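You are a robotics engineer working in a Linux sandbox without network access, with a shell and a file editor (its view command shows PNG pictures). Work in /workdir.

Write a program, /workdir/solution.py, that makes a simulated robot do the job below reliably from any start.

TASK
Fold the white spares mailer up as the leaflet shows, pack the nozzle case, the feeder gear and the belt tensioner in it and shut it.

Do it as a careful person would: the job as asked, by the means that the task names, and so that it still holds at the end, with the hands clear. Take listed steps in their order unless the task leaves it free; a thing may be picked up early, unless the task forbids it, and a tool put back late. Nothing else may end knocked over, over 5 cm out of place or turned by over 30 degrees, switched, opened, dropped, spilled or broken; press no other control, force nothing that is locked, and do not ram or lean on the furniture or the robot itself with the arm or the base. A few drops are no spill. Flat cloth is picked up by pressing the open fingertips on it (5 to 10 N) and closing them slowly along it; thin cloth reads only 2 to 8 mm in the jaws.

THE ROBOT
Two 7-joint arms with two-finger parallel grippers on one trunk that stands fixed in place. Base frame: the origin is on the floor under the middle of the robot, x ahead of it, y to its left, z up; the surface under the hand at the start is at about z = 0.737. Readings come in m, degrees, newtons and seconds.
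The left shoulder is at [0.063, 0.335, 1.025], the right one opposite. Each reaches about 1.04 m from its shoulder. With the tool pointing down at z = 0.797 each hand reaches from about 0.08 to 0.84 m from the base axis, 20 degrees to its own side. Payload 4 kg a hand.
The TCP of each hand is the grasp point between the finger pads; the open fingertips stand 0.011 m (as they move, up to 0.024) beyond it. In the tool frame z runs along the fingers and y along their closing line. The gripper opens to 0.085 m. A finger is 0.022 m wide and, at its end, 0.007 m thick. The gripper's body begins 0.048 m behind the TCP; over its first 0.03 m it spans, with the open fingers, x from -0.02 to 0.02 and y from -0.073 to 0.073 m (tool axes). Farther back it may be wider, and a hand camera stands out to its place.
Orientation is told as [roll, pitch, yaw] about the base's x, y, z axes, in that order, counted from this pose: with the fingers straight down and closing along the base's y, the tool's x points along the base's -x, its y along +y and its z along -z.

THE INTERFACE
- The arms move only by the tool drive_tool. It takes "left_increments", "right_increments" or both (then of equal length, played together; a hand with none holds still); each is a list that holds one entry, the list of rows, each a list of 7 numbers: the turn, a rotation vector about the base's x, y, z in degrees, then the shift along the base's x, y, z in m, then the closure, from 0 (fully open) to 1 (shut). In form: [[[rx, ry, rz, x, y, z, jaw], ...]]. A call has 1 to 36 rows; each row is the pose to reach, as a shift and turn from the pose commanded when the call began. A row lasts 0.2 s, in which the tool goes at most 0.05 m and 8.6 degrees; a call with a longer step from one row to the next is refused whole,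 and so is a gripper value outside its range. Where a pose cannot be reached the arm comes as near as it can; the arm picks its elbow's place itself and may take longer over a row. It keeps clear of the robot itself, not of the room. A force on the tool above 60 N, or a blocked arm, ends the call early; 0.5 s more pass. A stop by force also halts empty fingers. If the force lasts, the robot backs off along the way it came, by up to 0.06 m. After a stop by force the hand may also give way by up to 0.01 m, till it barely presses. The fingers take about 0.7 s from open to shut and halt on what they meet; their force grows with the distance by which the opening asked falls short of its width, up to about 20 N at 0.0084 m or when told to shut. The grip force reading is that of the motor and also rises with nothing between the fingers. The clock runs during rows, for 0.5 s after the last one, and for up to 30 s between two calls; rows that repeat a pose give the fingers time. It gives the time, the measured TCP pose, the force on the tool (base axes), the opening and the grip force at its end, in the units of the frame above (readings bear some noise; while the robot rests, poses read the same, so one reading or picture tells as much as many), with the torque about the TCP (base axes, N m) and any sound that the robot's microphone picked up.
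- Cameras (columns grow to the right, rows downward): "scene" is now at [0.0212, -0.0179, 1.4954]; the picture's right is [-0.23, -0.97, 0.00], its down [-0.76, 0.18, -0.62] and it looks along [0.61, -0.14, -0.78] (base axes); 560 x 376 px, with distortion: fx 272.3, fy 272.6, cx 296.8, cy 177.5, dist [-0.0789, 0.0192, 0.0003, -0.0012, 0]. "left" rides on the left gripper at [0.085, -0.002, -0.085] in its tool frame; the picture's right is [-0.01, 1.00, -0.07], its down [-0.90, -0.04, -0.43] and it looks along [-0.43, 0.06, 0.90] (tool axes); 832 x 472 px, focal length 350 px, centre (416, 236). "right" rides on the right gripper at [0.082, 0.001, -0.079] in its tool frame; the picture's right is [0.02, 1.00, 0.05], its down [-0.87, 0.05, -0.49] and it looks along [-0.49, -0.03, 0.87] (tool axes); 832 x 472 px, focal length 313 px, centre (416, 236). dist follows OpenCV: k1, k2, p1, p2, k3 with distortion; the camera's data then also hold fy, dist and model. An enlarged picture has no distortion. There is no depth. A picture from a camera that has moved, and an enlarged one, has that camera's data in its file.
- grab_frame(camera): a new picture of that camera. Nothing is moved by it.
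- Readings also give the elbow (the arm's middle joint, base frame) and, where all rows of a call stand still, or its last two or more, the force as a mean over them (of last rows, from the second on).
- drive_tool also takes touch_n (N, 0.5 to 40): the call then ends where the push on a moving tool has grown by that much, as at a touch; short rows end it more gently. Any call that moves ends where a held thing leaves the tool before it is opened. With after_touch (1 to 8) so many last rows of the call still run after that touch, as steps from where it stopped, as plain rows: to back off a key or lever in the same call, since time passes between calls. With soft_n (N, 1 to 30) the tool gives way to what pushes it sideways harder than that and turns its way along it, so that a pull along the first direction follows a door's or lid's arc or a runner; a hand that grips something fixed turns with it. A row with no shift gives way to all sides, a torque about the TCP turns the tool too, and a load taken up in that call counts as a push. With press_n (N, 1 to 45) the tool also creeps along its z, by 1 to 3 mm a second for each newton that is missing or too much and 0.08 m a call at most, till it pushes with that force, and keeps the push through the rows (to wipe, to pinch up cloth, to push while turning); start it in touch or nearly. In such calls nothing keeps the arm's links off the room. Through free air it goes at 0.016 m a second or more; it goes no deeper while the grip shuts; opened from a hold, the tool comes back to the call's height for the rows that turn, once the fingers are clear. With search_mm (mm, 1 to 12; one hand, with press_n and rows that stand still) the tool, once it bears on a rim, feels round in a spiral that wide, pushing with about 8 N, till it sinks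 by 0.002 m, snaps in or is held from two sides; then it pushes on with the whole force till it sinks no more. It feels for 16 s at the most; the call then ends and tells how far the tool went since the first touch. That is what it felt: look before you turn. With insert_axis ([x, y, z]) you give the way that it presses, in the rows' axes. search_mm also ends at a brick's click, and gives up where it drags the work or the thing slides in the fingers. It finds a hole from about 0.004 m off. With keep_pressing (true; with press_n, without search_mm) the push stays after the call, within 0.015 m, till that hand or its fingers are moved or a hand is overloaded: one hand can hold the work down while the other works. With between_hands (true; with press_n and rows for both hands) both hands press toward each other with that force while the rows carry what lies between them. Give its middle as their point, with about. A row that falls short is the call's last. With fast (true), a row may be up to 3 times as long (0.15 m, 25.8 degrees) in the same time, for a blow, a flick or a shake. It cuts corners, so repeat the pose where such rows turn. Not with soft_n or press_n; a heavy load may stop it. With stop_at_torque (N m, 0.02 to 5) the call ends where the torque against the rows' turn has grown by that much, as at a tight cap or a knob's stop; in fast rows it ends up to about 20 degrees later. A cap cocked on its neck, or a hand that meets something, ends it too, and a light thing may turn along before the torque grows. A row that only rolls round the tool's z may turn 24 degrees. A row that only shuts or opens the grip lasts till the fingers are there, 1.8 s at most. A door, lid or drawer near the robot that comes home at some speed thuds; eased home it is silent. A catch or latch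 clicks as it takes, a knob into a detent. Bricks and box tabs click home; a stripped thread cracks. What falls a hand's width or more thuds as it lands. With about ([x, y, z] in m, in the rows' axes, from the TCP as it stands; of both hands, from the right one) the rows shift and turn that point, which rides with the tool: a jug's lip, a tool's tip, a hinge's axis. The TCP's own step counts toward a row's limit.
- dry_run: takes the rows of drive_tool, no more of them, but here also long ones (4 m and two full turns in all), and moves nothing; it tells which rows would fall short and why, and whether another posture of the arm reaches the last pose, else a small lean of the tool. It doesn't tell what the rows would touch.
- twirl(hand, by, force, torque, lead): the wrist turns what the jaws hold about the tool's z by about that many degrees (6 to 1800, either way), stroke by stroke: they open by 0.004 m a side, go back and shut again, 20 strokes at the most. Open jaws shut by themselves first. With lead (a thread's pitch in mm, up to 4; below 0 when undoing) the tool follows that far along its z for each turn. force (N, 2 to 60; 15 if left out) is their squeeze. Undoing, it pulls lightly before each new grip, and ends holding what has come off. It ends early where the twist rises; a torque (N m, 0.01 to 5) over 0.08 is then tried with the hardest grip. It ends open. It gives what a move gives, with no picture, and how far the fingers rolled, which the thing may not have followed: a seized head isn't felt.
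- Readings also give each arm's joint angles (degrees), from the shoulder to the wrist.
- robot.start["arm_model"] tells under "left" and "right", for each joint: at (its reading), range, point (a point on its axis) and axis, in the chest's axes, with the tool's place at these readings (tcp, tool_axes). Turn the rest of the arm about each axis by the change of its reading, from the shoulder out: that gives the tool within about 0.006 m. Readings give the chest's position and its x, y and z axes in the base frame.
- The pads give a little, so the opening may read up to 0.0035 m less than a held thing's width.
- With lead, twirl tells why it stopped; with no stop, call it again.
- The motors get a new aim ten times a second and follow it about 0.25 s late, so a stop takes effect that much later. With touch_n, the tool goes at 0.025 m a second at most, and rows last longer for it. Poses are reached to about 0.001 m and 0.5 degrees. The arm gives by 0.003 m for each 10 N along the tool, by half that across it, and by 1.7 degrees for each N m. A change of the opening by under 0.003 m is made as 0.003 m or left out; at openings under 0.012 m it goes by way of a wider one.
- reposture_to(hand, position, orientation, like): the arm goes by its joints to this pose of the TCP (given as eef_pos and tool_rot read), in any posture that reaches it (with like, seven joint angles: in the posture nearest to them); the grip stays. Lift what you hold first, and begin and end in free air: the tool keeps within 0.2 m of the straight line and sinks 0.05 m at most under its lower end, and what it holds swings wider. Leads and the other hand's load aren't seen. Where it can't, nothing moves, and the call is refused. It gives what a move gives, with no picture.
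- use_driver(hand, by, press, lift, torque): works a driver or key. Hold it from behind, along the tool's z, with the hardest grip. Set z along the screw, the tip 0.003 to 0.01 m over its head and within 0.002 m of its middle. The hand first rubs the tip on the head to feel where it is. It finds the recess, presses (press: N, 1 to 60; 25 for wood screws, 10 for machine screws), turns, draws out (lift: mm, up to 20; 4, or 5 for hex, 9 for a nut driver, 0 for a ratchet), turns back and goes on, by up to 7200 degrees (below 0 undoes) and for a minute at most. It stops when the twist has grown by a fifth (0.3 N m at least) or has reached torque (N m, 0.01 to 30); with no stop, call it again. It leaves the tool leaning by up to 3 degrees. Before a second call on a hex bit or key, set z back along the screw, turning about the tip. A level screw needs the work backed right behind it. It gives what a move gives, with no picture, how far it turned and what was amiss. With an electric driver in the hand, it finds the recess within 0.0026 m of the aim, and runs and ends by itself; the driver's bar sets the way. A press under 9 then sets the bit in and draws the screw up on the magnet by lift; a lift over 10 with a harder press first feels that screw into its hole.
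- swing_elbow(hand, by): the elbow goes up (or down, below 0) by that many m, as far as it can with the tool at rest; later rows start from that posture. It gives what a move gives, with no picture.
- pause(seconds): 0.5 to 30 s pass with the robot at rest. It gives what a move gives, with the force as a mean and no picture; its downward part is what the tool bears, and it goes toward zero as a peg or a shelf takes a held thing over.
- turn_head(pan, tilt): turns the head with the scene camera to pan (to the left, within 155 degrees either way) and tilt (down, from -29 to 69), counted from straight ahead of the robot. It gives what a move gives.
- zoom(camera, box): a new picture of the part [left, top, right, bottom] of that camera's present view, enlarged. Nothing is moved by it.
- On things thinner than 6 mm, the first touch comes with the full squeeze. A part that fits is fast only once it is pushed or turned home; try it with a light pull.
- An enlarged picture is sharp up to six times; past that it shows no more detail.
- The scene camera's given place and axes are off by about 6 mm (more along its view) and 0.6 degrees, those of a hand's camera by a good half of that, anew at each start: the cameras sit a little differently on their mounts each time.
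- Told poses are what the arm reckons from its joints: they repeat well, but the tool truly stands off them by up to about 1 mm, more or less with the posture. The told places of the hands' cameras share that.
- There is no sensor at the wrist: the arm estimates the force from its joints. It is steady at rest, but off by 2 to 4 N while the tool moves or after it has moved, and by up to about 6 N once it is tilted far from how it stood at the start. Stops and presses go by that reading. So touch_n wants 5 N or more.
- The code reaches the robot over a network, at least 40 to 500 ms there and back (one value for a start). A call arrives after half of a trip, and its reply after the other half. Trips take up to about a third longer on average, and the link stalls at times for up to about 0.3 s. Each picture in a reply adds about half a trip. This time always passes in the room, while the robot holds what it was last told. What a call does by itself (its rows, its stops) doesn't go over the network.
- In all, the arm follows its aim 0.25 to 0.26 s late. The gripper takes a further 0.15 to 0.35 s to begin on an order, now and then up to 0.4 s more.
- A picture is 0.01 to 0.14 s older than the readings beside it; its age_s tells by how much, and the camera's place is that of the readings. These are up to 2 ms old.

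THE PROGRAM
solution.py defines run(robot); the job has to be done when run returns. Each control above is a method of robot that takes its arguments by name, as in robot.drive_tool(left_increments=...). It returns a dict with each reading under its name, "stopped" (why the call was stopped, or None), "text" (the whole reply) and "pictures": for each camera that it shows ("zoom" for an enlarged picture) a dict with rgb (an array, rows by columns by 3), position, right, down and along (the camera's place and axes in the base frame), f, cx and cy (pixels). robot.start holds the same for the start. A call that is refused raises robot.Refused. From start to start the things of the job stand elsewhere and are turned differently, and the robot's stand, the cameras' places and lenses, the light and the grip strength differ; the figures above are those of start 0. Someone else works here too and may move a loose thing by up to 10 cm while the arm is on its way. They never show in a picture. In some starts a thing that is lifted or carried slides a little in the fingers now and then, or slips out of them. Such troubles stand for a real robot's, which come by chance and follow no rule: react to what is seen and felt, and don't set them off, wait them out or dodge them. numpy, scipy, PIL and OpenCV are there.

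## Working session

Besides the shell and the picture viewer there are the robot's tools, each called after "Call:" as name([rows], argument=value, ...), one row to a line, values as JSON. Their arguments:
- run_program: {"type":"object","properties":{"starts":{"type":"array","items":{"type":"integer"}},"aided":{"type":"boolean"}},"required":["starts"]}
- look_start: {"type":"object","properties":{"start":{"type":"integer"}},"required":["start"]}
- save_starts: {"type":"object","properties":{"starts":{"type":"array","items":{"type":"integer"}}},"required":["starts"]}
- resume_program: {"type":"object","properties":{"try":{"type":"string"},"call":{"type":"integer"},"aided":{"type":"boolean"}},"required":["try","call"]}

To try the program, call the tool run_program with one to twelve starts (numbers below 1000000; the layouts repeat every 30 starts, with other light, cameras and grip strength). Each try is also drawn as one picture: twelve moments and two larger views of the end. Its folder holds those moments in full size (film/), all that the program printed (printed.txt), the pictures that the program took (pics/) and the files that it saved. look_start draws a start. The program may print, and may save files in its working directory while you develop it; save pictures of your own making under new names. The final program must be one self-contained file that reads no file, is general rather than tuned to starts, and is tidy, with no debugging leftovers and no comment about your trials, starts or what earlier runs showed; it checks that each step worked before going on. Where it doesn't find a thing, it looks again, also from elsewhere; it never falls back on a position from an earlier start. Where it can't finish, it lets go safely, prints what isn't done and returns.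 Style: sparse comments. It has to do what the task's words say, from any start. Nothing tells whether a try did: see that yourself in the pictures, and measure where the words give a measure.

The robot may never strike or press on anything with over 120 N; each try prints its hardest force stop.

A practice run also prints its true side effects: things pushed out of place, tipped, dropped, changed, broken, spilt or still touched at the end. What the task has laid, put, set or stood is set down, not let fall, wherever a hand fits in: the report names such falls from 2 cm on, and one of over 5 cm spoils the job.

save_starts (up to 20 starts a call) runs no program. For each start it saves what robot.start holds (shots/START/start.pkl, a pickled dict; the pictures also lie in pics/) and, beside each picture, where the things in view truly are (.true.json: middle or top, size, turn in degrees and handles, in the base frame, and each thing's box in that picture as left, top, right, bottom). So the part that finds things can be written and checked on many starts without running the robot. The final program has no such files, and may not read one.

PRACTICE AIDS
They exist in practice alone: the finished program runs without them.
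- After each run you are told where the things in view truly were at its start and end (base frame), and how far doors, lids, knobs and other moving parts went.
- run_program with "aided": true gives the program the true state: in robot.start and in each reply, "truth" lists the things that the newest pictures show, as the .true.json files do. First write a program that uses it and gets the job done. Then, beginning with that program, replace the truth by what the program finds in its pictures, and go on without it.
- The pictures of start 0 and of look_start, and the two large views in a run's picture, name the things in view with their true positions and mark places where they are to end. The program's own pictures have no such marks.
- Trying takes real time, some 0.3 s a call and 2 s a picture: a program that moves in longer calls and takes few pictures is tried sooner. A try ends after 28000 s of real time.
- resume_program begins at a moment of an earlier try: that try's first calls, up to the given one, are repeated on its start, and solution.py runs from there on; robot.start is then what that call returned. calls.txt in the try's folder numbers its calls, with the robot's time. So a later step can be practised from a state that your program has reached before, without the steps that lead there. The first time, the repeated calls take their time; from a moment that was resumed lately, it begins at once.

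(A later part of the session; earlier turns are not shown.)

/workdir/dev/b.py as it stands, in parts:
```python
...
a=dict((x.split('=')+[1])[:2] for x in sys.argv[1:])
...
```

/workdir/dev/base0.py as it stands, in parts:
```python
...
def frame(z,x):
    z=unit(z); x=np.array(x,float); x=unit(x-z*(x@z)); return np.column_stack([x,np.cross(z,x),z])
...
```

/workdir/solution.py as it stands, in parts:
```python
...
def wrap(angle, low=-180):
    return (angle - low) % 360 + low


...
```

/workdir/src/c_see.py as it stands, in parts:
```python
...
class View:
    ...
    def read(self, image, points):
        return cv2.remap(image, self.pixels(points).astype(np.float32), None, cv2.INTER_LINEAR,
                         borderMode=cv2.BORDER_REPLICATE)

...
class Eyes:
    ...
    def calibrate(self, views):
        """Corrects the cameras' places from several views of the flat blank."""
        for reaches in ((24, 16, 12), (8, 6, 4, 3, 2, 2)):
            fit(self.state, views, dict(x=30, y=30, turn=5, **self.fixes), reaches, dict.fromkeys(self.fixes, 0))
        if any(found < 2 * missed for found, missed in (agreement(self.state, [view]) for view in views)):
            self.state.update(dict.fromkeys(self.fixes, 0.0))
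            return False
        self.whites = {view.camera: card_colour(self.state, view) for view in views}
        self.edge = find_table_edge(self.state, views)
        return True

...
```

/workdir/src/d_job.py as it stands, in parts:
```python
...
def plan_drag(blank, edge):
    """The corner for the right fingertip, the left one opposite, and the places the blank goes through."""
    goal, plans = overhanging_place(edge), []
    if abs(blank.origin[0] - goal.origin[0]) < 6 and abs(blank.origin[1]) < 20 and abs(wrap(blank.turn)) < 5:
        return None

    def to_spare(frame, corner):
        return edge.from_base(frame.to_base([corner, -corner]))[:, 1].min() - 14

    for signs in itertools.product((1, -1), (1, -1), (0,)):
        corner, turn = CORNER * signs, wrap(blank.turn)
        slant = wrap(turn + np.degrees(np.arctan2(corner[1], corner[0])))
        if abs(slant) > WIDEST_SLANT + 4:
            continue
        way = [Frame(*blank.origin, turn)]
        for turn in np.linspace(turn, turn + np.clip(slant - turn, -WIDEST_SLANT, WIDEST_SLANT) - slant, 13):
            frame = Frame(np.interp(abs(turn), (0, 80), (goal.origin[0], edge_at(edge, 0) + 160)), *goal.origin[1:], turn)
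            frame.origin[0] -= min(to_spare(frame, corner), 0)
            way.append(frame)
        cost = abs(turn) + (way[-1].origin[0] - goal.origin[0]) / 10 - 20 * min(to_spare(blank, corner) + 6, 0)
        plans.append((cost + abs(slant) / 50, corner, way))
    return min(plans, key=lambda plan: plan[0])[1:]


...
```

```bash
                ("lock the left side wall", lambda: self.fold_side(LEFT)),
                ("lock the right side wall", lambda: self.fold_side(RIGHT)),
                ("pack the spares", self.pack),
                ("fold the tuck flap", self.fold_tuck),
                ("fold in the right wing", lambda: self.fold_wing(RIGHT)),
                ("fold in the left wing", lambda: self.fold_wing(LEFT)),
                ("shut the lid", self.shut)]

    def look(self, *hands, **expected):
        """Looks with the scene camera and these hands' cameras; gives the angles of the creases named."""
        self.state.update(expected)
        self.eyes.look(*expected, hands=hands)
        return [self.state[name] for name in expected]

    def both(self, *points, step=35):
        self.hands.move({h: points for h in NAME}, step)

    def square_frame(self):
        self.hands.frame = Frame(560, 0, self.state["z"])

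    def stand_back(self):
        self.square_frame()
        self.both(dict(z=150), [450, -270, 220, 0, 0, 90, 0], step=45)
        for h in NAME:
            self.hands.unwind(h)

    def park(self, h, camera):
        pose = self.hands.pose(h)
        self.go(h, dict(z=max(pose[2], 110)), [250, -40, 170, 15, 0, np.clip(camera, 0, 250), 0])
        self.hands.unwind(h)

    # ------------------------------------------------------------ getting ready

    def survey(self):
        for h in NAME:
            self.hands.reposture(h, [450, -330, 240, 0, 0, 90])
        self.both(dict(gap=0))
        for tilt in (50, 56, 44):
            self.hands.note(self.robot.turn_head(pan=0, tilt=tilt))
            if self.eyes.find_blank(300):
                self.feel_table()
                if self.eyes.calibrate(self.views_of_blank()):
                    return
                self.stand_back()
        raise Trouble("the flat blank can't be made out")

    def feel_table(self):
        self.hands.frame = Frame(*self.eyes.mailer().origin)
        h = RIGHT if self.state["y"] < 0 else LEFT
        self.go(h, [0, -15, 150, 0, -15, 0], z=22)
        self.state["z"] += self.hands.feel_down(h, -20) - 2 * HALF_CARD - 1
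        self.go(h, z=120)

    def views_of_blank(self):
        self.hands.frame = Frame(min(self.state["x"], 630), self.state["y"] * 0.7, self.state["z"])
        views = []
        for pose in ([130, -100, 150, 0, 0, 240], [130, 50, 170, 0, 0, 120], [200, -20, 170, 0, 0, 10]):
            self.both(pose)
            views += [self.eyes.view(NAME[h]) for h in NAME]
        self.stand_back()
        return [*views, self.eyes.close_up(Shape(self.state).marks)]

    def find_spares(self, names):
        self.stand_back()
        view = self.eyes.close_up(self.eyes.edge.to_base([(x, y, 0) for x in (-560, 560) for y in (0, 420)]))
        found = {name: self.eyes.spare(name, view) for name in names}
        for x, h in itertools.product((380, 200), NAME):
            if not all(found.values()):
                self.go(h, [x, 100, 300, 0, 0, 90])
                view = self.eyes.view(NAME[h])
                found = {name: spare or self.eyes.spare(name, view) for name, spare in found.items()}
                self.stand_back()
        if not all(found.values()):
            raise Trouble("can't find the " + " or the ".join(name for name in names if not found[name]))
        self.spares.update(found)

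    def grip_for(self, name, for_packing):
        """The best hand, pose and lean in which to take a spare, with its cost."""
        spare, frame, grips = self.spares[name], self.hands.frame, []
        x, y, _ = frame.from_base(spare.origin)
        h = RIGHT if x > 0 else LEFT
        turns = range(0, 360, 30 if name == "feeder gear" else 180 if for_packing else 90)
        for turn, lean in itertools.product(turns, (10, 18, 25) if for_packing else (0, 12, -12, 22, -22, 32, -32)):
            width = spare.length if turn % 180 else spare.width
            (c, s), gap = cs(spare.turn - frame.turn + turn), min(width + 26, 85)
            pose = mirrored([x, y, 3 + 11 * cs(abs(lean))[1], lean * c, lean * s, spare.turn - frame.turn + turn, gap], h)
            pose[5] = wrap(pose[5], -56)
            fingers = Frame(*spare.origin, spare.turn + turn).to_base(
                [(u, side * (gap / 2 + v), 0) for u in (-11, 0, 11) for v in (0, 15) for side in (-1, 1)])
            room = min((abs(other.from_base(fingers)[:, :2]) - (other.length / 2, other.width / 2)).max(1).min()
                       for other in self.spares.values() if other is not spare)
            if -40 < pose[5] < 275:
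                grips.append((abs(lean) + width / 2 + abs(pose[5] - 150) / 40 + 10 * max(4 - room, 0), h, pose, lean))
        return next((grip for grip in sorted(grips, key=lambda grip: grip[0]) if self.hands.reaches(*grip[1:3])), None)

    def pick(self, name, for_packing):
        """Takes a spare and gives the hand, its pose and its lean, or None if it got nothing."""
        h, settled = None, False
        for _ in range(4):
            grip = self.grip_for(name, for_packing)
            if grip is None or h == -grip[1]:
                return None
            _, h, pose, lean = grip
            self.go(h, [*pose[:2], 110, *pose[3:]], step=45)
            if settled:
                break
            spare = self.eyes.spare(name, self.eyes.view(NAME[h]))
            if spare is None:
                return None
            settled, self.spares[name] = np.linalg.norm(spare.origin - self.spares[name].origin) < 15, spare
        else:
            return None
        self.go(h, z=32)
        if self.hands.move({h: [pose]}, step=5, touch_n=14):
            self.go(h, dict(gap=0), dict(gap=0))
            if self.holds_spare(h):
                return h, pose, lean
        self.go(h, dict(gap=pose[6]), z=110)
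        return None

    def holds_spare(self, h):
        return self.hands.width(h) > 10

    def set_down(self, h, z):
        self.go(h, z=z + 18)
        self.go(h, z=z, step=6)
        self.go(h, gap=min(self.hands.width(h) + 9, 85))
        self.go(h, z=45)

    def in_the_way(self, place, swept):
        return abs(place[1]) < 330 or np.linalg.norm(swept[:, :2] - place[:2], axis=1).min() < 55

    def set_aside(self, name, swept):
        taken = self.pick(name, False)
        if not taken:
            return
        (h, pose, _), edge = taken, self.eyes.edge
        others = [spare.origin for other, spare in self.spares.items() if other != name]

        def cost(spot):
            crowded = max(115 - np.linalg.norm(others - spot, axis=1).min(), 0)
            swept_over = max(68 - np.linalg.norm(swept[:, :2] - spot[:2], axis=1).min(), 0)
            far_out = max(abs(edge.from_base(spot)[0]) - 550, 0) + max(spot[0] - 720, 0)
            return np.hypot(spot[0] - 600, 2 * (abs(spot[1]) - 345)) + 8 * crowded + 30 * (swept_over + far_out)

        spots = [np.array([edge_at(edge, y) + depth, y, edge.origin[2]])
                 for y in -h * np.arange(345, 540, 15) for depth in range(65, 330, 15)]
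        x, y, _ = self.hands.frame.from_base(min(spots, key=cost))
        self.go(h, dict(z=40), [h * x, y])
        self.set_down(h, pose[2] + 0.5)

    def make_room(self):
        for _ in range(8):
            self.find_spares(SPARES)
            self.look()
            self.square_frame()
            swept = swept_points(self.eyes.mailer(), self.eyes.edge)
            names = [name for name in SPARES if self.in_the_way(self.spares[name].origin, swept)]
            if not names:
                return
            self.set_aside(min(names, key=lambda name: (self.grip_for(name, False) or [np.inf])[0]), swept)
        raise Trouble("the spares can't be got out of the way")

    def in_corner(self, h, frame, corner, z):
        """The pose with the shut fingertips at this corner of the blank, leaning as reach demands."""
        place = frame.to_base(h * corner)
        toward = (self.hands.arms[h].points[0] - place) * (1, 1, 0)
        lean = np.degrees(np.arcsin(np.clip((np.linalg.norm(toward) - 700) / 334, 0, 1))) * unit(toward) @ frame.axes
        camera = 90 * np.sign(corner[0])
        lowest = (SHUT_FINGERS @ attitude(*lean[:2], camera).T)[:, 2].min()
        pose = mirrored([*(h * corner[:2]), z - lowest, *lean[:2], camera, 0], h)
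        return self.hands.pose(h, self.hands.tool_pose(h, pose, frame))

    def square_up(self):
        for _ in range(7):
            plan = plan_drag(self.eyes.mailer(), self.eyes.edge)
            if plan is None:
                return
            corner, way = plan
            wide = corner * (1.05, 1.08, 0)
            self.square_frame()
            self.hands.move({h: [self.in_corner(h, way[0], wide, 50)] for h in NAME})
            self.look()
            self.square_frame()
            if np.linalg.norm(self.eyes.mailer().to_base(corner) - way[0].to_base(corner)) > 3:
                continue
            self.hands.move({h: [self.in_corner(h, way[0], wide, z) for z in (10, 4, -1)]
                             + [self.in_corner(h, frame, corner, -1.5) for frame in way] for h in NAME}, step=15)
            self.hands.move({h: [self.in_corner(h, way[-1], wide, z) for z in (3, 50)] for h in NAME})
            self.eyes.expect_at(way[-1])
            self.look()
        raise Trouble("the blank doesn't come to the table's edge")

    # ------------------------------------------------------------ holding the mailer

    def hold(self, h, x=52):
        """Pinches the front wall with this hand."""
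        if self.holder == h:
            return
        self.let_go()
        self.go(h, [x + 10, -57, 110, 8, 0, 0, 56])
        self.look(h)
        self.go(h, [x, -51.5 - 40 * cs(self.state["front wall"])[0], 80], dict(z=35), dict(y=-51.5, gap=0), z=34)
        self.holder, self.state["front wall"] = h, 90
        if not 1 < self.hands.width(h) < 6:
            raise Trouble("the front wall isn't between the fingers")
        self.look()

    def let_go(self, camera=250):
        h, self.holder = self.holder, None
        if h:
            self.go(h, gap=50)
            self.park(h, camera)

    def press(self, h, *way):
        self.go(h, *way, z=20)
        self.go(h, z=-8, step=8)

    # ------------------------------------------------------------ the tray

    def fold_front(self):
        self.hands.move({RIGHT: [[170, -140, 60, 0, -34, 90, 0]], LEFT: [[35, 15, 60, 0, 8, 90, 85]]})
        for overbend in (150, 155, 160):
            self.look(LEFT)
            self.press(LEFT, [35, 15])
            below = under_front_wall(0)
            self.go(RIGHT, [55, -150, 40, *below[3:]], dict(z=below[2] - 8), dict(y=below[1]))
            self.go(RIGHT, *sweep(under_front_wall, 0, overbend, 8))
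            self.wait(6)
            self.go(RIGHT, *sweep(under_front_wall, overbend, 50, 13), [170, -140, 70])
            self.go(LEFT, z=100)
            if self.look(LEFT, **{"front wall": 82})[0] > 72:
                self.go(RIGHT, [220, -80, 150, 0, 0])
                self.hands.unwind(RIGHT)
                return
        raise Trouble("the front wall doesn't stay up")

    def get_under_lid(self):
        """Tilts the blank by its front wall, and lays it down again with its tuck flap on the right hand."""
        self.park(RIGHT, 160)
        self.hold(LEFT, 35)
        grip, self.hands.frame = self.hands.pose(LEFT), working_place(self.eyes.edge)
        self.go(LEFT, dict(z=38), [*grip[:2], 38, *grip[3:]], step=12)
        self.go(RIGHT, [220, 160, 120, 60, -20, 160], [180, 215, 32, 67, -22, 160])
        self.go(LEFT, z=104, out=20, step=15)
        self.go(RIGHT, behind_tuck(14))
        self.go(LEFT, z=36, out=9, step=15)
        self.go(LEFT, gap=50)
        self.holder = None
        self.press(LEFT, dict(z=110), [15, -30, 110, 0, -17, 270, 85], [15, 4, 30])
        self.eyes.expect_at(self.hands.frame)
        self.state["front wall"] = 82

    def fold_back(self):
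        for _ in range(3):
            self.get_under_lid()
            self.go(RIGHT, *sweep(behind_tuck, 14, 95), step=20)
            self.wait(2)
            self.go(RIGHT, *sweep(behind_tuck, 95, 34, 20), x=150, y=205)
            self.go(LEFT, dict(z=110, y=-30), [175, -10, 110, 20, 0, 90, 70], [175, 0, 80, 22, 0, 0])
            if self.look(LEFT, **{"back wall": 41})[0] > 25:
                break
        else:
            raise Trouble("the back wall doesn't come up")
        for overbend in (150, 155, 160):
            self.press(LEFT, [160, 0, 30])
            self.go(RIGHT, *sweep(behind_tuck, self.state["back wall"] - 4, 118), step=25)
            self.go(RIGHT, behind_lid(119, 180), behind_lid(120), step=20)
            self.go(RIGHT, *sweep(behind_lid, 120, overbend), step=6)
            self.wait(5)
            self.go(RIGHT, behind_lid(135), behind_lid(120), behind_lid(119, 180), step=20)
            self.go(RIGHT, *sweep(behind_tuck, 118, 65), x=190)
            self.go(LEFT, dict(z=30), [175, -10, 110])
            if self.look(LEFT, **{"back wall": 82})[0] > 74:
                return self.park(RIGHT, 250)
        raise Trouble("the back wall doesn't stay up")

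    def fold_ears(self, h):
        self.hold(-h)
        for name, at_ear, way in (("back ear", at_back_ear, ([175, 0, 40, 48, 0, 270, 0], [175, 82, 25])),
                                  ("front ear", at_front_ear, ([150, -85, 110, 25, -6, 270, 0],))):
            for overbend in (160, 166, 172):
                self.go(h, *way, *sweep(at_ear, -15, overbend, 8))
                self.wait(5)
                self.go(h, *sweep(at_ear, overbend, 65, 20), dict(x=170, z=60), [200, 0, 110, 25, 0])
                if self.look(h, -h, **{f"{NAME[h]} {name}": 88})[0] > 80:
                    break
            else:
                raise Trouble(f"the {NAME[h]} {name} doesn't stay in")

    def right_back_wall(self, h):
        for overbend in (106, 114, 120):
            if self.state["back wall"] < 80:
                start = self.state["back wall"] - 10
                self.go(h, [190, 0, 120, 40, 0, 250, 0], [190, *behind_tuck(start)[1:]], behind_tuck(start))
                self.go(h, *sweep(behind_tuck, start, overbend), step=15)
                self.wait(1)
                self.go(h, *sweep(behind_tuck, overbend, 72), step=15)
                self.go(h, dict(x=190), [200, 0, 120, 40, 0, 250])
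                self.look(**{"back wall": 82})

    def fold_side(self, h):
        self.hold(-h)
        self.right_back_wall(h)
        grip = self.hands.pose(-h)
        self.go(h, beside(265, 60, 45), beside(265, 8, 45))
        self.go(-h, grip + (5, 0, 14, 9, 0, 0, 0), step=5)
        self.go(h, beside(222, 8, 45))
        self.go(-h, grip, step=5)
        self.go(h, *sweep(under_side, 10, 90), step=12)
        self.go(h, over_inner_wall(15, 25, 0, 9))
        self.go(h, over_inner_wall(15, 25, 75, 9), step=6)
        self.go(h, *(over_inner_wall(angle, 21, 75, 9 - angle / 16) for angle in range(28, 101, 12)), step=8)
        self.go(h, *(over_inner_wall(*point) for point in
                     ((105, 14, 56), (120, 9, 50), (135, 5, 42), (150, 2, 34), (165, 0, 23))), step=3)
        self.go(h, [86.5, 8, 20, 0, -22, 270, 18], step=3)
        self.hands.clicked = False
        for depth in (6, 4, 2):
            self.go(h, dict(z=12), dict(x=89, gap=12), step=3)
            self.go(h, x=89.5, gap=0)
            self.go(h, z=depth, step=1.5)
            if self.hands.clicked:
                break
            self.go(h, x=87.5, gap=18)
        self.go(h, gap=30)
        self.go(h, z=3)
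        self.go(h, z=100, y=-20)
        angles = self.look(h, **{f"{NAME[h]} {name}": 90 for name in ("outer", "top", "inner")})
        if not self.hands.clicked or min(angles) < 70:
            raise Trouble(f"the {NAME[h]} side wall hasn't locked")
        self.park(h, 0)

    # ------------------------------------------------------------ packing

    def stow(self, name, x, side):
        """Sets a spare down in the tray at x, and pushes it on toward that side wall."""
        if self.grip_for(name, True) is None:
            return self.set_aside(name, Shape(self.state).marks)
        taken = self.pick(name, True)
        if not taken:
            return None
        h, pose, lean = taken
        self.go(h, dict(z=40), [250, -20, 40, 0, -lean, 270])
        if not self.holds_spare(h):
            return None
        self.look()
        width = self.hands.width(h)
        self.go(h, dict(z=95), [h * x, 8])
        self.set_down(h, pose[2] + 3.5)
        if side:
            self.go(h, [h * (x - side * (width / 2 + 18)), 8, 45, 0, -10, 270, 0], z=10)
            self.go(h, x=h * side * (57 - width), step=10)
            self.go(h, x=0, z=50)
        self.go(h, [0, 0, 110, 0, -10, 270, 0])
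        spare = self.eyes.spare(name, self.eyes.view(NAME[h]))
        self.park(h, 135)
        return spare

    def pack(self):
        self.let_go(135)
        for name, x, side in (("nozzle case", -15, -1), ("belt tensioner", 20, 1), ("feeder gear", 7, 0)):
            for _ in range(5):
                self.find_spares([name])
                self.look()
                spare = self.stow(name, x, side)
                if spare and (abs(self.eyes.mailer().from_base(spare.origin)[:2]) < (75, 35)).all():
                    self.spares[name] = spare
                    break
            else:
                raise Trouble(f"the {name} isn't in the mailer")

    # ------------------------------------------------------------ the lid

    def fold_tuck(self):
        self.hold(LEFT)
        for overbend in (112, 120):
            self.go(RIGHT, [250, 20, 200, 50, 0, 0, 60], [160, 68, 208, 90, 0, -4], x=52)
            self.go(RIGHT, round_tuck(0), round_tuck(0))
            self.go(RIGHT, *sweep(round_tuck, 0, overbend, 8))
            self.wait(1)
            self.go(RIGHT, *sweep(round_tuck, overbend, 62, 16))
            self.go(RIGHT, gap=40)
            self.go(RIGHT, x=190)
            if self.look(RIGHT, tuck=52)[0] > 30:
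                return
        raise Trouble("the tuck flap isn't bent")

    def fold_wing(self, h):
        self.hold(-h, 52 if h == RIGHT else 25)
        for gap in (15, 10, 6):
            self.go(h, [200, 60, 160, 70, 0, 180, 70], [170, 130, 118], x=124)
            self.go(h, *sweep(behind_wing, 0, 90, 16), step=12)
            self.go(h, dict(x=72, y=35, gap=52), dict(x=50, y=36, gap=44), step=4)
            self.go(h, y=57.5 - gap / 2, gap=gap, step=2)
            self.wait(5)
            self.go(h, y=36, gap=44, step=4)
            self.go(h, dict(x=75, gap=52), dict(x=150), step=10)
            self.park(h, 0)
            self.state["back wall"] = 88
            if self.look(h, **{NAME[h] + " wing": 94})[0] > 89:
                return
        raise Trouble(f"the {NAME[h]} wing doesn't stay in")

    def shut(self):
        self.let_go(0)
        self.look(LEFT, RIGHT)
        self.go(LEFT, [130, -10, 110, 20, 0, 0, 56], [98, -4, 85])
        self.go(LEFT, z=66, step=4)
        self.go(RIGHT, [150, -60, 240, 10, -10, 0, 70], [0, 70, 245, 10, -5], over_tuck(25, 70))
        self.go(RIGHT, over_tuck(45, 70), over_tuck(65, 70), over_tuck(85, 64), astride_lid(5, 106), step=6)
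        self.go(RIGHT, *(astride_lid(*angles) for angles in
                         ((12, 104), (20, 104), (30, 107), (40, 112), (48, 115), (54, 115), (61, 114))), step=3)
        self.go(RIGHT, pressing_lid(62, -8), step=2)
        self.go(RIGHT, *sweep(pressing_lid, 70, 91, 6), step=3)
        self.wait(3)
        self.go(RIGHT, z=110, step=8)
        self.go(RIGHT, [30, -85, 100, 0, -10, 0, 0], z=54)
        self.go(RIGHT, y=-62, step=3)
        self.go(RIGHT, y=-85)
        self.go(LEFT, z=110)
        for h in NAME:
            self.park(h, 0)
        self.state.update({"tuck": 90, "left wing": 92, "right wing": 92})
        if self.look(LEFT, RIGHT, lid=90)[0] < 85:
            raise Trouble("the lid doesn't stay shut")

    def give_up(self):
        for h in NAME:
            try:
                pose = self.hands.pose(h)
                self.go(h, gap=max(pose[6], 30))
                self.go(h, z=max(pose[2], 260), step=15)
            except (Trouble, self.robot.Refused):
                print(f"The {NAME[h]} hand could not be drawn back.")


def run(robot):
    job = Job(robot)
    steps = job.steps()
    for i, (_, step) in enumerate(steps):
        try:
            step()
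        except (Trouble, robot.Refused) as trouble:
            job.give_up()
            print(f"Stopped: {trouble}. Not done: " + "; ".join(name for name, _ in steps[i:]) + ".")
            return
    print("The mailer is folded, packed and shut.")
E
cat > dev/wrap.py <<'E'


# ================================================================ dev wrapper
import pickle, base64, traceback, time
np.set_printoptions(suppress=True, linewidth=200, precision=1)
TN = {'front wall': 'front wall', 'back wall': 'back wall', 'lid': 'lid', 'tuck flap': 'tuck'}
for _s in ('left', 'right'):
    for _a, _b in (('front ear',) * 2, ('back ear',) * 2, ('outer wall', 'outer'), ('wall top', 'top'), ('inner wall', 'inner'), ('lid wing', 'wing')):
        TN[_s + ' ' + _a] = _s + ' ' + _b
def ab(n): return ''.join(w[0] for w in n.split())
class Spy:
    def __init__(s, robot):
        s.r = robot; s.Refused = robot.Refused; s.start = dict(robot.start); s.T = {}; s.seen = []; s.n = 0; s.t = 0; s.log = open('trace.txt', 'w'); s.job = None; s.fmax = 0
        s.note(robot.start)
    def note(s, r):
        s.t = r.get('time_s', s.t)
        if r.get('truth') is None: return
        s.seen = [t['name'].replace('white spares mailer', '').strip() for t in r['truth']]
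        for n, t in zip(s.seen, r['truth']): s.T[n] = dict(t, at=s.t)
    def __getattr__(s, name):
        def call(**kw):
            r = getattr(s.r, name)(**kw); s.note(r)
            if name in ('zoom', 'grab_frame'): s.n += 1; return r
            H = s.job.hands; keep = H.now; H.now = {**keep, **r}; o = 't%.0f %s' % (s.t, name[:5]); f = lambda v: ','.join('%.0f' % x for x in v)
            fr = [x for x in traceback.extract_stack() if x.name not in ('call', 'move', 'go', 'wait', 'both', 'press', 'park', 'note')][-1]; o += ' %s:%d' % (fr.name, fr.lineno)
            for h in NAME:
                F = np.array(r[NAME[h] + '_contact_force']) @ H.frame.axes; s.fmax = max(s.fmax, np.linalg.norm(F))
                if NAME[h] + '_increments' in kw or kw.get('hand') == NAME[h] or np.linalg.norm(F) > 9:
                    o += ' %s %s w%.0f F%s J%s' % (NAME[h][0].upper(), f(H.pose(h, H.measured(h))[:3]), H.width(h), f(F), f(H.joints(h)[3:]))
            H.now = keep
            if '' in s.T:
                m = s.T['']; o += ' | %s y%.0f t%d ' % (f(H.frame.from_base(np.array(m['centre']) * 1000)), wrap(m['yaw'] + 90 - H.frame.turn), m['tilt'])
                old = s.__dict__.setdefault('old', {})
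                for n in sorted(s.seen):
                    if n in TN and abs(s.T[n]['now'] - old.get(n, 0)) > 1.4: old[n] = s.T[n]['now']; o += ' %s=%.0f' % (ab(TN[n]), old[n])
            if r.get('heard'): o += ' HEARD ' + str(r['heard'])
            if r.get('stopped'): o += ' STOP ' + r['stopped'][:70]
            if 'out of reach' in r['text']: o += ' ' + str([x for x in r['text'].split('\n') if 'out of reach' in x])[:300]
            print(o, file=s.log, flush=True)
            return r
        return call
def run(robot):
    spy = Spy(robot); ck = pickle.loads(base64.b64decode(CKPT)) if CKPT else None
    if ck: spy.start = {**ck['start'], **spy.start}
    job = spy.job = Job(spy); E = job.eyes; H = job.hands; st = E.state; recs = []; views = []
    start = {k: spy.start[k] for k in ('arm_model', 'chest axes', 'chest position')}
    init = View.__init__
    def vinit(v, camera, picture, bodies, state):
        init(v, camera, picture, bodies, state); v.n = spy.n - 1; views.append(dict(n=v.n, camera=camera, bodies=bodies, state=dict(state), T=dict(spy.T), t=spy.t))
    View.__init__ = vinit
    def truth():
        if '' not in spy.T: return None
        m = spy.T['']; t = dict(x=m['centre'][0] * 1000, y=m['centre'][1] * 1000, turn=wrap(m['yaw'] + 90))
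        t.update({TN[n]: spy.T[n]['now'] for n in TN if n in spy.T and spy.T[n]['at'] > spy.t - 6}); return t
    def report(tag, V, ok):
        t = truth(); o = '%s t%.0f #%d %s %d/%d' % (tag, spy.t, len(recs) - 1, 'ok' if ok else 'BAD', *agreement(st, V))
        if t:
            o += ' err %.1f,%.1f,%.1f' % (st['x'] - t['x'], st['y'] - t['y'], wrap(st['turn'] - t['turn']))
            o += ''.join(' %s=%.0f(%.0f)' % (ab(n), st[n], t[n]) for n in PANELS if n in t and (abs(st[n] - t[n]) > 3 or n in recs[-1]['doubtful']))
            if USE_TRUTH: st.update({k: v for k, v in t.items() if abs(st[k] - v) > (2 if k in PANELS else 1.3)})
        else: o += ' at %.0f,%.0f,%.1f' % (st['x'], st['y'], st['turn']) + ''.join(' %s=%.0f' % (ab(n), st[n]) for n in recs[-1]['doubtful'])
        print(o, file=spy.log, flush=True); return ok or bool(t and USE_TRUTH)
    follow, cal, spare = E.follow, E.calibrate, E.spare
    def f2(V, doubtful):
        recs.append(dict(kind='follow', views=[v.n for v in V], doubtful=doubtful, before=dict(st), truth=truth(), t=spy.t)); return report('  look', V, follow(V, doubtful))
    def c2(V):
        recs.append(dict(kind='cal', views=[v.n for v in V], doubtful=(), before=dict(st), truth=truth(), t=spy.t)); ok = cal(V); report('  cal', V, ok)
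        print('  z %.1f' % st['z'], spy.T.get('', {}).get('foot_top_z'), ok and 'edge %.0f %.1f' % (edge_at(E.edge, 0), E.edge.turn), file=spy.log); return ok
    def s2(name, v):
        s = spare(name, v); o = '  spare %s %s#%d ' % (name, v.camera, v.n)
        if s: o += '%s %.0f %.0fx%.0f' % (s.origin[:2], s.turn, s.length, s.width)
        if s and name in spy.T: t = spy.T[name]; o += ' err %s %.0f' % ((s.origin - np.array(t['centre']) * 1000)[:2], wrap(2 * (s.turn - 90 - t['yaw'])) / 2)
        print(o, file=spy.log, flush=True); return s
    E.follow, E.calibrate, E.spare = f2, c2, s2
    first = 0
    if ck:
        first = ck['step']; st.update(ck['state']); E.whites = ck['whites']; E.edge = ck['edge'] and Frame(*ck['edge']); H.frame = Frame(*ck['frame']); H.aim, H.gap = ck['aim'], ck['gap']
        job.holder = ck['holder']; job.spares = {n: Spare(*v) for n, v in ck['spares'].items()}; E.view('scene')
    steps = job.steps()
    def wrapped(i, name, step):
        def f():
            fr = lambda f: f and (*map(float, f.origin), float(f.turn))
            pickle.dump(dict(step=i, t=H.now['time_s'], start=start, state=st, whites=E.whites, edge=fr(E.edge), frame=fr(H.frame), aim=H.aim, gap=H.gap, holder=job.holder,
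                             spares={n: (s.origin, s.turn, s.length, s.width) for n, s in job.spares.items()}), open('ck%02d.pkl' % i, 'ab'))
            print('== %d %s' % (i, name), file=spy.log, flush=True)
            try: step()
            except Exception as e: print('!! ' + repr(e)[:300], file=spy.log, flush=True); print('step', i, 't%.0f' % spy.t, repr(e)[:120]); raise
        return name, f
    job.steps = lambda: [wrapped(i, *s) for i, s in enumerate(steps) if first <= i <= LAST]
    try: work(job)
    except Exception: print(traceback.format_exc()[-700:])
    pickle.dump(dict(recs=recs, views=views), open('looks.pkl', 'wb')); View.__init__ = init
    print('t%.0f Fmax %.0f' % (spy.t, spy.fmax))
E
cat > dev/b.py <<'E'
#!/usr/bin/env python3
"""b.py [final] [truth] [last=N] [from=RUN:STEP]"""
import sys,glob,base64,pickle,re
a=dict((x.split('=')+[1])[:2] for x in sys.argv[1:])
s=''.join(open(f).read() for f in sorted(glob.glob('/workdir/src/*.py')))
if 'final' not in a:
    ck=None
    if 'from' in a:
        r,i=a['from'].split(':'); d=glob.glob('/workdir/runs/%03d_*'%int(r))[0]; f=glob.glob(d+'/**/ck%02d.pkl'%int(i),recursive=True)[0]; c=pickle.load(open(f,'rb')); ck=base64.b64encode(pickle.dumps(c)).decode()
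        L=open(d+'/calls.txt').read().strip().split('\n'); print(d.split('/')[-1],'t',c['t'])
        for l in L:
            m=re.search(r'(\d+\.\d+)',l)
            if m and abs(float(m.group(1))-c['t'])<2.5: print(l[:90])
    s+=open('/workdir/dev/wrap.py').read()+'CKPT=%r\nUSE_TRUTH=%r\nLAST=%d\n'%(ck,'truth' in a,int(a.get('last',99)))
open('/workdir/solution.py','w').write(s); compile(s,'s','exec')
E
chmod +x dev/b.py
python3 - <<'E'
s=open('/workdir/src/d_job.py').read()
s=s.replace('''def run(robot):
    job = Job(robot)
    steps''','''def work(job):
    steps''').replace("except (Trouble, robot.Refused) as trouble","except (Trouble, job.robot.Refused) as trouble")+'''

def run(robot):
    work(Job(robot))
'''
open('/workdir/src/d_job.py','w').write(s)
s=open('/workdir/src/a_geom.py').read()
s=s.replace('"front"','"front wall"').replace('"back"','"back wall"')
open('/workdir/src/a_geom.py','w').write(s)
E
dev/b.py truth last=2; head -3 runs/034_start21/calls.txt | cut -c1-200
cat > /tmp/t5.py <<'E'
exec(open('/workdir/dev/off.py').read()); exec(open('/workdir/src/d_job.py').read())
E=json.load(open('/workdir/dev/edges.json'))
for s in range(30):
    st,V,T=shot(s); m=T['']; b=Frame(m['centre'][0]*1000,m['centre'][1]*1000,740,m['yaw']+90); e=Frame(E[str(s)][0]*1000+5,0,740,-E[str(s)][1]); o='%2d d%3.0f t%4.0f:'%(s,e.from_base(b.origin)[1],wrap(b.turn))
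    for k in range(6):
        p=plan_drag(b,e)
        if not p: break
        c,w=p; tips=np.array([f.to_base([c,-c]) for f in w]); dist=np.linalg.norm(tips[...,:2]-[[63,-335],[63,335]],axis=2).max()
        o+=' | %s on%3.0f far%4.0f deep%4.0f ->%4.0f %3.0f'%(np.sign(c[:2]).astype(int),e.from_base(tips[0])[:,1].min(),dist,max(e.from_base(f.to_base(MARKS))[:,1].max() for f in w[1:]),w[-1].turn,w[-1].origin[0]-overhanging_place(e).origin[0]); b=w[-1]
    print(o)
E
python3 /tmp/t5.py
```

```text
1 8.2 s reposture_to
2 17.2 s reposture_to
3 19.2 s drive_tool
 0 d101 t -17: | [ 1 -1] on 16 far 680 deep 384 ->   0   0
 1 d110 t -12: | [1 1] on 71 far 578 deep 380 ->   0   2
 2 d283 t 164: | [-1 -1] on224 far 760 deep 394 ->  86  97 | [-1 -1] on 23 far 760 deep 394 ->  86  97 | [-1 -1] on 23 far 760 deep 394 ->  86  97 | [-1 -1] on 23 far 760 deep 394 ->  86  97 | [-1 -1] on 23 far 760 deep 394 ->  86  97 | [-1 -1] on 23 far 760 deep 394 ->  86  97
 3 d119 t  40: | [ 1 -1] on115 far 625 deep 397 ->   0  53 | [1 1] on 85 far 625 deep 345 ->   0   0
 4 d178 t  16: | [ 1 -1] on162 far 655 deep 381 ->   0   0
 5 d126 t -39: | [1 1] on 65 far 587 deep 370 ->   0   0
 6 d166 t  19: | [ 1 -1] on145 far 671 deep 356 ->   0   0
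 7 d129 t -34: | [1 1] on119 far 591 deep 387 ->   0  21 | [ 1 -1] on 47 far 589 deep 360 ->   0   0
 8 d133 t  23: | [1 1] on 33 far 689 deep 399 ->   0   0
 9 d139 t-137: | [-1  1] on110 far 796 deep 396 -> -86  88 | [1 1] on  9 far 785 deep 400 ->   0   0
10 d107 t -16: | [ 1 -1] on 35 far 747 deep 370 ->   0   0
11 d110 t  25: | [1 1] on 10 far 635 deep 400 ->   0   0
12 d117 t  -9: | [1 1] on 82 far 646 deep 376 ->   0   0
13 d165 t-136: | [-1  1] on112 far 740 deep 399 -> -86  79 | [1 1] on 22 far 724 deep 397 ->   0   0
14 d133 t -30: | [ 1 -1] on 22 far 692 deep 408 ->   0   0
15 d167 t  63: | [ 1 -1] on102 far 773 deep 398 ->   0  56 | [1 1] on 87 far 646 deep 344 ->   0   0
16 d118 t   4: | [1 1] on 70 far 635 deep 357 ->   0   0
17 d196 t 114: | [-1 -1] on108 far 765 deep 396 ->  86  88 | [ 1 -1] on  9 far 726 deep 400 ->   0   0
18 d152 t -47: | [ 1 -1] on 12 far 798 deep 416 ->   0   0
19 d121 t  39: | [ 1 -1] on106 far 623 deep 388 ->   0  33 | [1 1] on 61 far 619 deep 355 ->   0   0
20 d 88 t -23: | [1 1] on 64 far 611 deep 383 ->   0  25 | [ 1 -1] on 52 far 611 deep 358 ->   0   0
21 d104 t   6: | [ 1 -1] on 70 far 635 deep 367 ->   0   0
22 d147 t  11: | [1 1] on 63 far 648 deep 384 ->   0   0
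23 d157 t  24: | [ 1 -1] on145 far 589 deep 378 ->   0   0
24 d281 t-152: | [-1  1] on273 far 707 deep 399 -> -86  79 | [1 1] on 21 far 690 deep 397 ->   0   0
25 d 92 t  -1: | [1 1] on 37 far 595 deep 366 ->   0   0
26 d178 t 166: | [-1 -1] on155 far 824 deep 403 ->  86  83 | [ 1 -1] on 28 far 808 deep 397 ->   0   2
27 d174 t  17: | [ 1 -1] on159 far 665 deep 357 ->   0   0
28 d209 t   7: | [1 1] on158 far 751 deep 357 ->   0   0
29 d212 t  21: | [ 1 -1] on202 far 636 deep 373 ->   0   0
```

```bash
cd /workdir && python3 - <<'E'
s=open('/workdir/src/d_job.py').read()
s=s.replace('''            frame.origin[0] -= min(to_spare(frame, corner), 0)
''','''            frame.origin[0] -= min(to_spare(frame, corner), to_spare(frame, corner * (1, -1, 0)) * (abs(turn) > 80), 0)
''').replace("plans.append((cost + abs(slant) / 50, corner, way))","plans.append((cost + (slant / 45) ** 4, corner, way))")
open('/workdir/src/d_job.py','w').write(s)
s=open('/workdir/src/c_see.py').read()
s=s.replace("dict(x=30, y=30, turn=5, **self.fixes)",'{"x": 30, "y": 30, "turn": 5, **self.fixes}')
open('/workdir/src/c_see.py','w').write(s)
E
python3 /tmp/t5.py | sed -n '3p;10p;19p;27p'; dev/b.py truth last=2
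```

```text
 2 d283 t 164: | [-1 -1] on224 far 771 deep 408 ->  86 109 | [ 1 -1] on 14 far 755 deep 405 ->   0   0
 9 d139 t-137: | [-1  1] on110 far 801 deep 408 -> -86  94 | [1 1] on 14 far 785 deep 400 ->   0   0
18 d152 t -47: | [1 1] on114 far 674 deep 386 ->   0  31 | [ 1 -1] on 59 far 598 deep 356 ->   0   0
26 d178 t 166: | [-1 -1] on155 far 824 deep 408 ->  86  83 | [ 1 -1] on 28 far 808 deep 403 ->   0   2
```

Call:
run_program(starts=[21], aided=true)

```text
start 21: the program ran to its end; ended at 86 s after 49 calls; force stops 0; side effects: none; picture: runs/035_start21/film.png
truly, at the start (base frame, m): white spares mailer middle [0.596, -0.07, 0.743], turned -84.0 degrees; nozzle case middle [0.775, 0.205, 0.75], turned 95.0 degrees; white spares mailer inside top [0.6, -0.069, 0.745], turned -84.0 degrees; feeder gear middle [0.678, -0.369, 0.751], turned 49.0 degrees; belt tensioner middle [0.565, -0.376, 0.75], turned 6.0 degrees; white spares mailer left wall top middle [0.578, 0.095, 0.743], turned to -0.0 degrees (shut 90.0, open 0.0); white spares mailer left outer wall middle [0.582, 0.058, 0.743], turned to -0.0 degrees (shut 90.0, open 0.0); white spares mailer left inner wall middle [0.574, 0.132, 0.743], turned to -0.0 degrees (shut 90.0, open 0.0); white spares mailer left front ear middle [0.5, 0.033, 0.743], turned to -0.0 degrees (shut 90.0, open 0.0); white spares mailer left back ear middle [0.668, 0.052, 0.743], turned to 0.0 degrees (shut 90.0, open 0.0); white spares mailer front wall middle [0.511, -0.079, 0.743], turned to -0.0 degrees (shut 90.0, open 0.0); white spares mailer back wall middle [0.682, -0.06, 0.743], turned to -0.0 degrees (shut 90.0, open 0.0); white spares mailer left lid wing middle [0.753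, 0.056, 0.743], turned to 0.0 degrees (shut 90.0, open 0.0); white spares mailer lid middle [0.765, -0.051, 0.743], turned to -0.0 degrees (shut 90.0, open 0.0); white spares mailer right front ear middle [0.524, -0.191, 0.743], turned to -0.0 degrees (shut 90.0, open 0.0); white spares mailer right outer wall middle [0.61, -0.197, 0.743], turned to -0.0 degrees (shut 90.0, open 0.0)
truly, at the end (base frame, m): white spares mailer middle [0.58, 0.002, 0.744], turned -88.0 degrees; nozzle case middle [0.61, 0.346, 0.75], turned 95.0 degrees; white spares mailer inside top [0.584, 0.002, 0.745], turned -88.0 degrees; feeder gear middle [0.678, -0.369, 0.751], turned 49.0 degrees; belt tensioner middle [0.565, -0.376, 0.75], turned 6.0 degrees; white spares mailer left back ear middle [0.661, 0.117, 0.744], turned to 0.0 degrees (shut 90.0, open 0.0); white spares mailer right front ear middle [0.5, -0.114, 0.744], turned to 0.0 degrees (shut 90.0, open 0.0); white spares mailer left wall top middle [0.574, 0.167, 0.744], turned to 0.0 degrees (shut 90.0, open 0.0); white spares mailer left outer wall middle [0.576, 0.13, 0.744], turned to 0.0 degrees (shut 90.0, open 0.0); white spares mailer right wall top middle [0.586, -0.164, 0.744], turned to 0.0 degrees (shut 90.0, open 0.0); white spares mailer right outer wall middle [0.585, -0.126, 0.744], turned to 0.0 degrees (shut 90.0, open 0.0); white spares mailer left inner wall middle [0.573, 0.204, 0.744], turned to 0.0 degrees (shut 90.0, open 0.0); white spares mailer right inner wall middle [0.587, -0.201, 0.744], turned to 0.0 degrees (shut 90.0, open 0.0); white spares mailer left lid wing middle [0.746, 0.115, 0.744], turned to 0.0 degrees (shut 90.0, open 0.0); white spares mailer back wall middle [0.666, 0.005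, 0.744], turned to -0.0 degrees (shut 90.0, open 0.0); white spares mailer front wall middle [0.494, -0.001, 0.743], turned to -0.0 degrees (shut 90.0, open 0.0)
truly, parts that move: white spares mailer left wall top turns from 90 (shut) to 0 (open) degrees: -0 at the start, -0 to -0 on the way, 0 at the end; white spares mailer left outer wall turns from 90 (shut) to 0 (open) degrees: -0 at the start, -0 to -0 on the way, 0 at the end; white spares mailer left inner wall turns from 90 (shut) to 0 (open) degrees: -0 at the start, -0 to -0 on the way, 0 at the end; white spares mailer left front ear turns from 90 (shut) to 0 (open) degrees: -0 at the start, -0 to -0 on the way, 0 at the end; white spares mailer left back ear turns from 90 (shut) to 0 (open) degrees: 0 at the start, 0 to 0 on the way, 0 at the end; white spares mailer front wall turns from 90 (shut) to 0 (open) degrees: -0 at the start, -0 to -0 on the way, -0 at the end; white spares mailer back wall turns from 90 (shut) to 0 (open) degrees: -0 at the start, -0 to -0 on the way, -0 at the end; white spares mailer left lid wing turns from 90 (shut) to 0 (open) degrees: 0 at the start, 0 to 0 on the way, 0 at the end
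The mailer is folded, packed and shut.
t86 Fmax 8
```

```bash
cd /workdir; ls runs/035_start21 runs/035_start21/pics; cut -c1-200 runs/035_start21/trace.txt
```

```text
runs/035_start21:
calls.txt
ck00.pkl
ck01.pkl
ck02.pkl
film
film.png
looks.pkl
pics
printed.txt
solution.py
trace.txt

runs/035_start21/pics:
000_left.json
000_left.png
000_right.json
000_right.png
000_scene.json
000_scene.png
007_scene.json
007_scene.png
017_right.json
017_right.png
019_left.json
019_left.png
023_right.json
023_right.png
025_left.json
025_left.png
029_right.json
029_right.png
031_left.json
031_left.png
034_zoom.json
034_zoom.png
036_zoom.json
036_zoom.png
037_zoom.json
037_zoom.png
041_left.json
041_left.png
055_zoom.json
055_zoom.png
056_zoom.json
056_zoom.png
058_zoom.json
058_zoom.png
062_zoom.json
062_zoom.png
== 0 find the mailer
t7 repos reposture:324 R 451,-330,240 w85 F-2,-0,-1 J120,0,62,28 | 70,-24,6 y6 t0 
t13 repos reposture:324 L 450,-330,240 w85 F1,1,1 J121,0,62,28 | 70,-24,6 y6 t0 
t14 drive survey:819 R 450,-330,240 w0 F1,-1,0 J119,0,65,28 L 450,-330,240 w0 F3,-0,1 J119,0,65,27 | 70,-24,6 y6 t0 
t16 turn_ survey:821 | 70,-24,6 y6 t0 
t21 drive feel_table:832 R 0,-14,22 w0 F-2,-1,-0 J94,4,28,-126 | 11,5,6 y6 t0 
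t25 drive feel_down:316 R 0,-15,9 w0 F-1,-1,2 J94,4,26,-126 | 11,5,6 y6 t0  STOP stopped in row 16 (right hand): the force on the tool changed by as mu
t26 pause feel_down:318 | 11,5,6 y6 t0 
t27 drive feel_table:834 R 0,-15,119 w0 F-2,-3,-2 J89,4,41,-123 | 11,5,7 y6 t0 
t34 drive views_of_blank:840 R 130,-100,149 w0 F-1,-1,0 J94,40,68,95 L 130,-100,149 w0 F-1,-1,1 J87,20,63,104 | 29,5,2 y6 t0 
t36 pause view:569 | 29,5,2 y6 t0 
t37 pause view:569 | 29,5,2 y6 t0 
t40 drive views_of_blank:840 R 130,50,169 w0 F-1,-2,-0 J59,21,77,2 L 129,49,170 w0 F2,-0,1 J50,1,81,7 | 29,5,2 y6 t0 
t41 pause view:569 | 29,5,2 y6 t0 
t42 pause view:569 | 29,5,2 y6 t0 
t46 drive views_of_blank:840 R 199,-21,169 w0 F-0,-2,0 J81,2,65,-91 L 200,-20,170 w0 F2,1,2 J77,-15,69,-87 | 29,5,2 y6 t0 
t47 pause view:569 | 29,5,2 y6 t0 
t48 pause view:569 | 29,5,2 y6 t0 
t52 drive stand_back:805 R 450,-270,220 w0 F-1,1,-0 J121,-0,61,29 L 450,-271,220 w0 F2,1,1 J122,2,61,26 | 70,36,2 y6 t0 
  cal t52 #0 ok 970/149 err -0.3,-0.7,0.3
  z 741.9 [0.742, 0.745] edge 502 -7.0
== 1 make room
t54 drive stand_back:805 R 450,-270,219 w0 F0,-0,0 J121,-0,61,28 L 450,-271,220 w0 F0,-1,1 J122,2,61,26 | 70,36,2 y6 t0 
  spare nozzle case scene#8 [772.9 201.2] 5 57x31 err [-2.1 -3.8] -0
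  spare belt tensioner scene#8 [ 567.1 -376.1] 94 56x23 err [ 2.1 -0.1] -2
  spare feeder gear scene#8 [ 680.  -369.7] 108 41x41 err [ 2.  -0.7] -31
  look t54 #1 ok 257/17 err -0.2,-0.7,0.3
t58 drive pick:886 L 201,213,110 w58 F1,-1,1 J20,-16,89,82 | 70,36,2 y6 t0 
t59 pause view:569 | 70,36,2 y6 t0 
  spare nozzle case left#10 [774.8 204.2] 5 56x38 err [-0.2 -0.8] -0
t60 drive pick:886 L 205,214,110 w64 F1,0,0 J20,-16,89,82 | 70,36,2 y6 t0 
t62 drive pick:895 L 204,214,32 w64 F-0,-0,1 J28,-16,78,84 | 70,36,2 y6 t0 
t63 drive pick:896 L 204,215,5 w64 F0,-1,2 J29,-16,75,85 | 70,36,2 y6 t0 
t65 drive pick:897 L 204,215,5 w38 F0,-1,1 J29,-16,76,85 | 70,36,2 y6 t0 
t67 drive set_aside:931 L 344,50,40 w38 F2,-0,0 J83,-18,52,106 | 70,36,2 y6 t0 
t68 drive set_down:907 L 345,49,24 w38 F2,-1,1 J84,-18,50,106 | 70,36,2 y6 t0 
t69 drive set_down:908 L 345,50,5 w38 F1,-1,2 J84,-18,48,106 | 70,36,2 y6 t0 
t70 drive set_down:909 L 345,49,6 w47 F2,-1,2 J84,-18,48,106 | 70,36,2 y6 t0 
t71 drive set_down:910 L 345,49,45 w47 F1,-1,2 J83,-17,52,105 | 70,36,2 y6 t0 
t75 drive stand_back:805 R 450,-270,219 w0 F-1,-0,-1 J121,-0,61,28 L 450,-270,220 w0 F2,-1,1 J122,2,61,26 | 70,36,2 y6 t0 
  spare nozzle case scene#11 [609.4 341. ] 5 55x32 err [-0.6 -5. ] -0
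  spare belt tensioner scene#11 [ 567.1 -376. ] 95 57x23 err [2.1 0. ] -1
  spare feeder gear scene#11 [ 680.  -369.5] 104 41x41 err [ 2.  -0.5] -35
  look t75 #2 ok 255/18 err -0.2,-0.7,0.3
== 2 bring the blank to the table's edge
t80 drive square_up:964 R 229,-17,49 w0 F1,-1,-1 J95,13,46,-16 L 88,88,49 w0 F1,-0,2 J58,-11,66,-22 | 70,36,2 y6 t0 
  look t80 #3 ok 212/12 err -0.2,-0.7,0.3
t85 drive square_up:969 R 145,-48,-0 w0 F0,2,5 J97,12,38,-32 L 147,80,0 w0 F-0,-5,7 J68,-9,56,-12 | -2,20,2 y2 t0 
t86 drive square_up:971 R 152,-54,50 w0 F-2,-1,0 J97,11,44,-31 L 152,86,50 w0 F1,0,1 J66,-10,62,-11 | -2,20,2 y2 t0 
  look t86 #4 ok 197/14 err -0.2,-2.3,0.0
```

```bash
cd /workdir && dev/b.py truth
```

```text
(no output)
```

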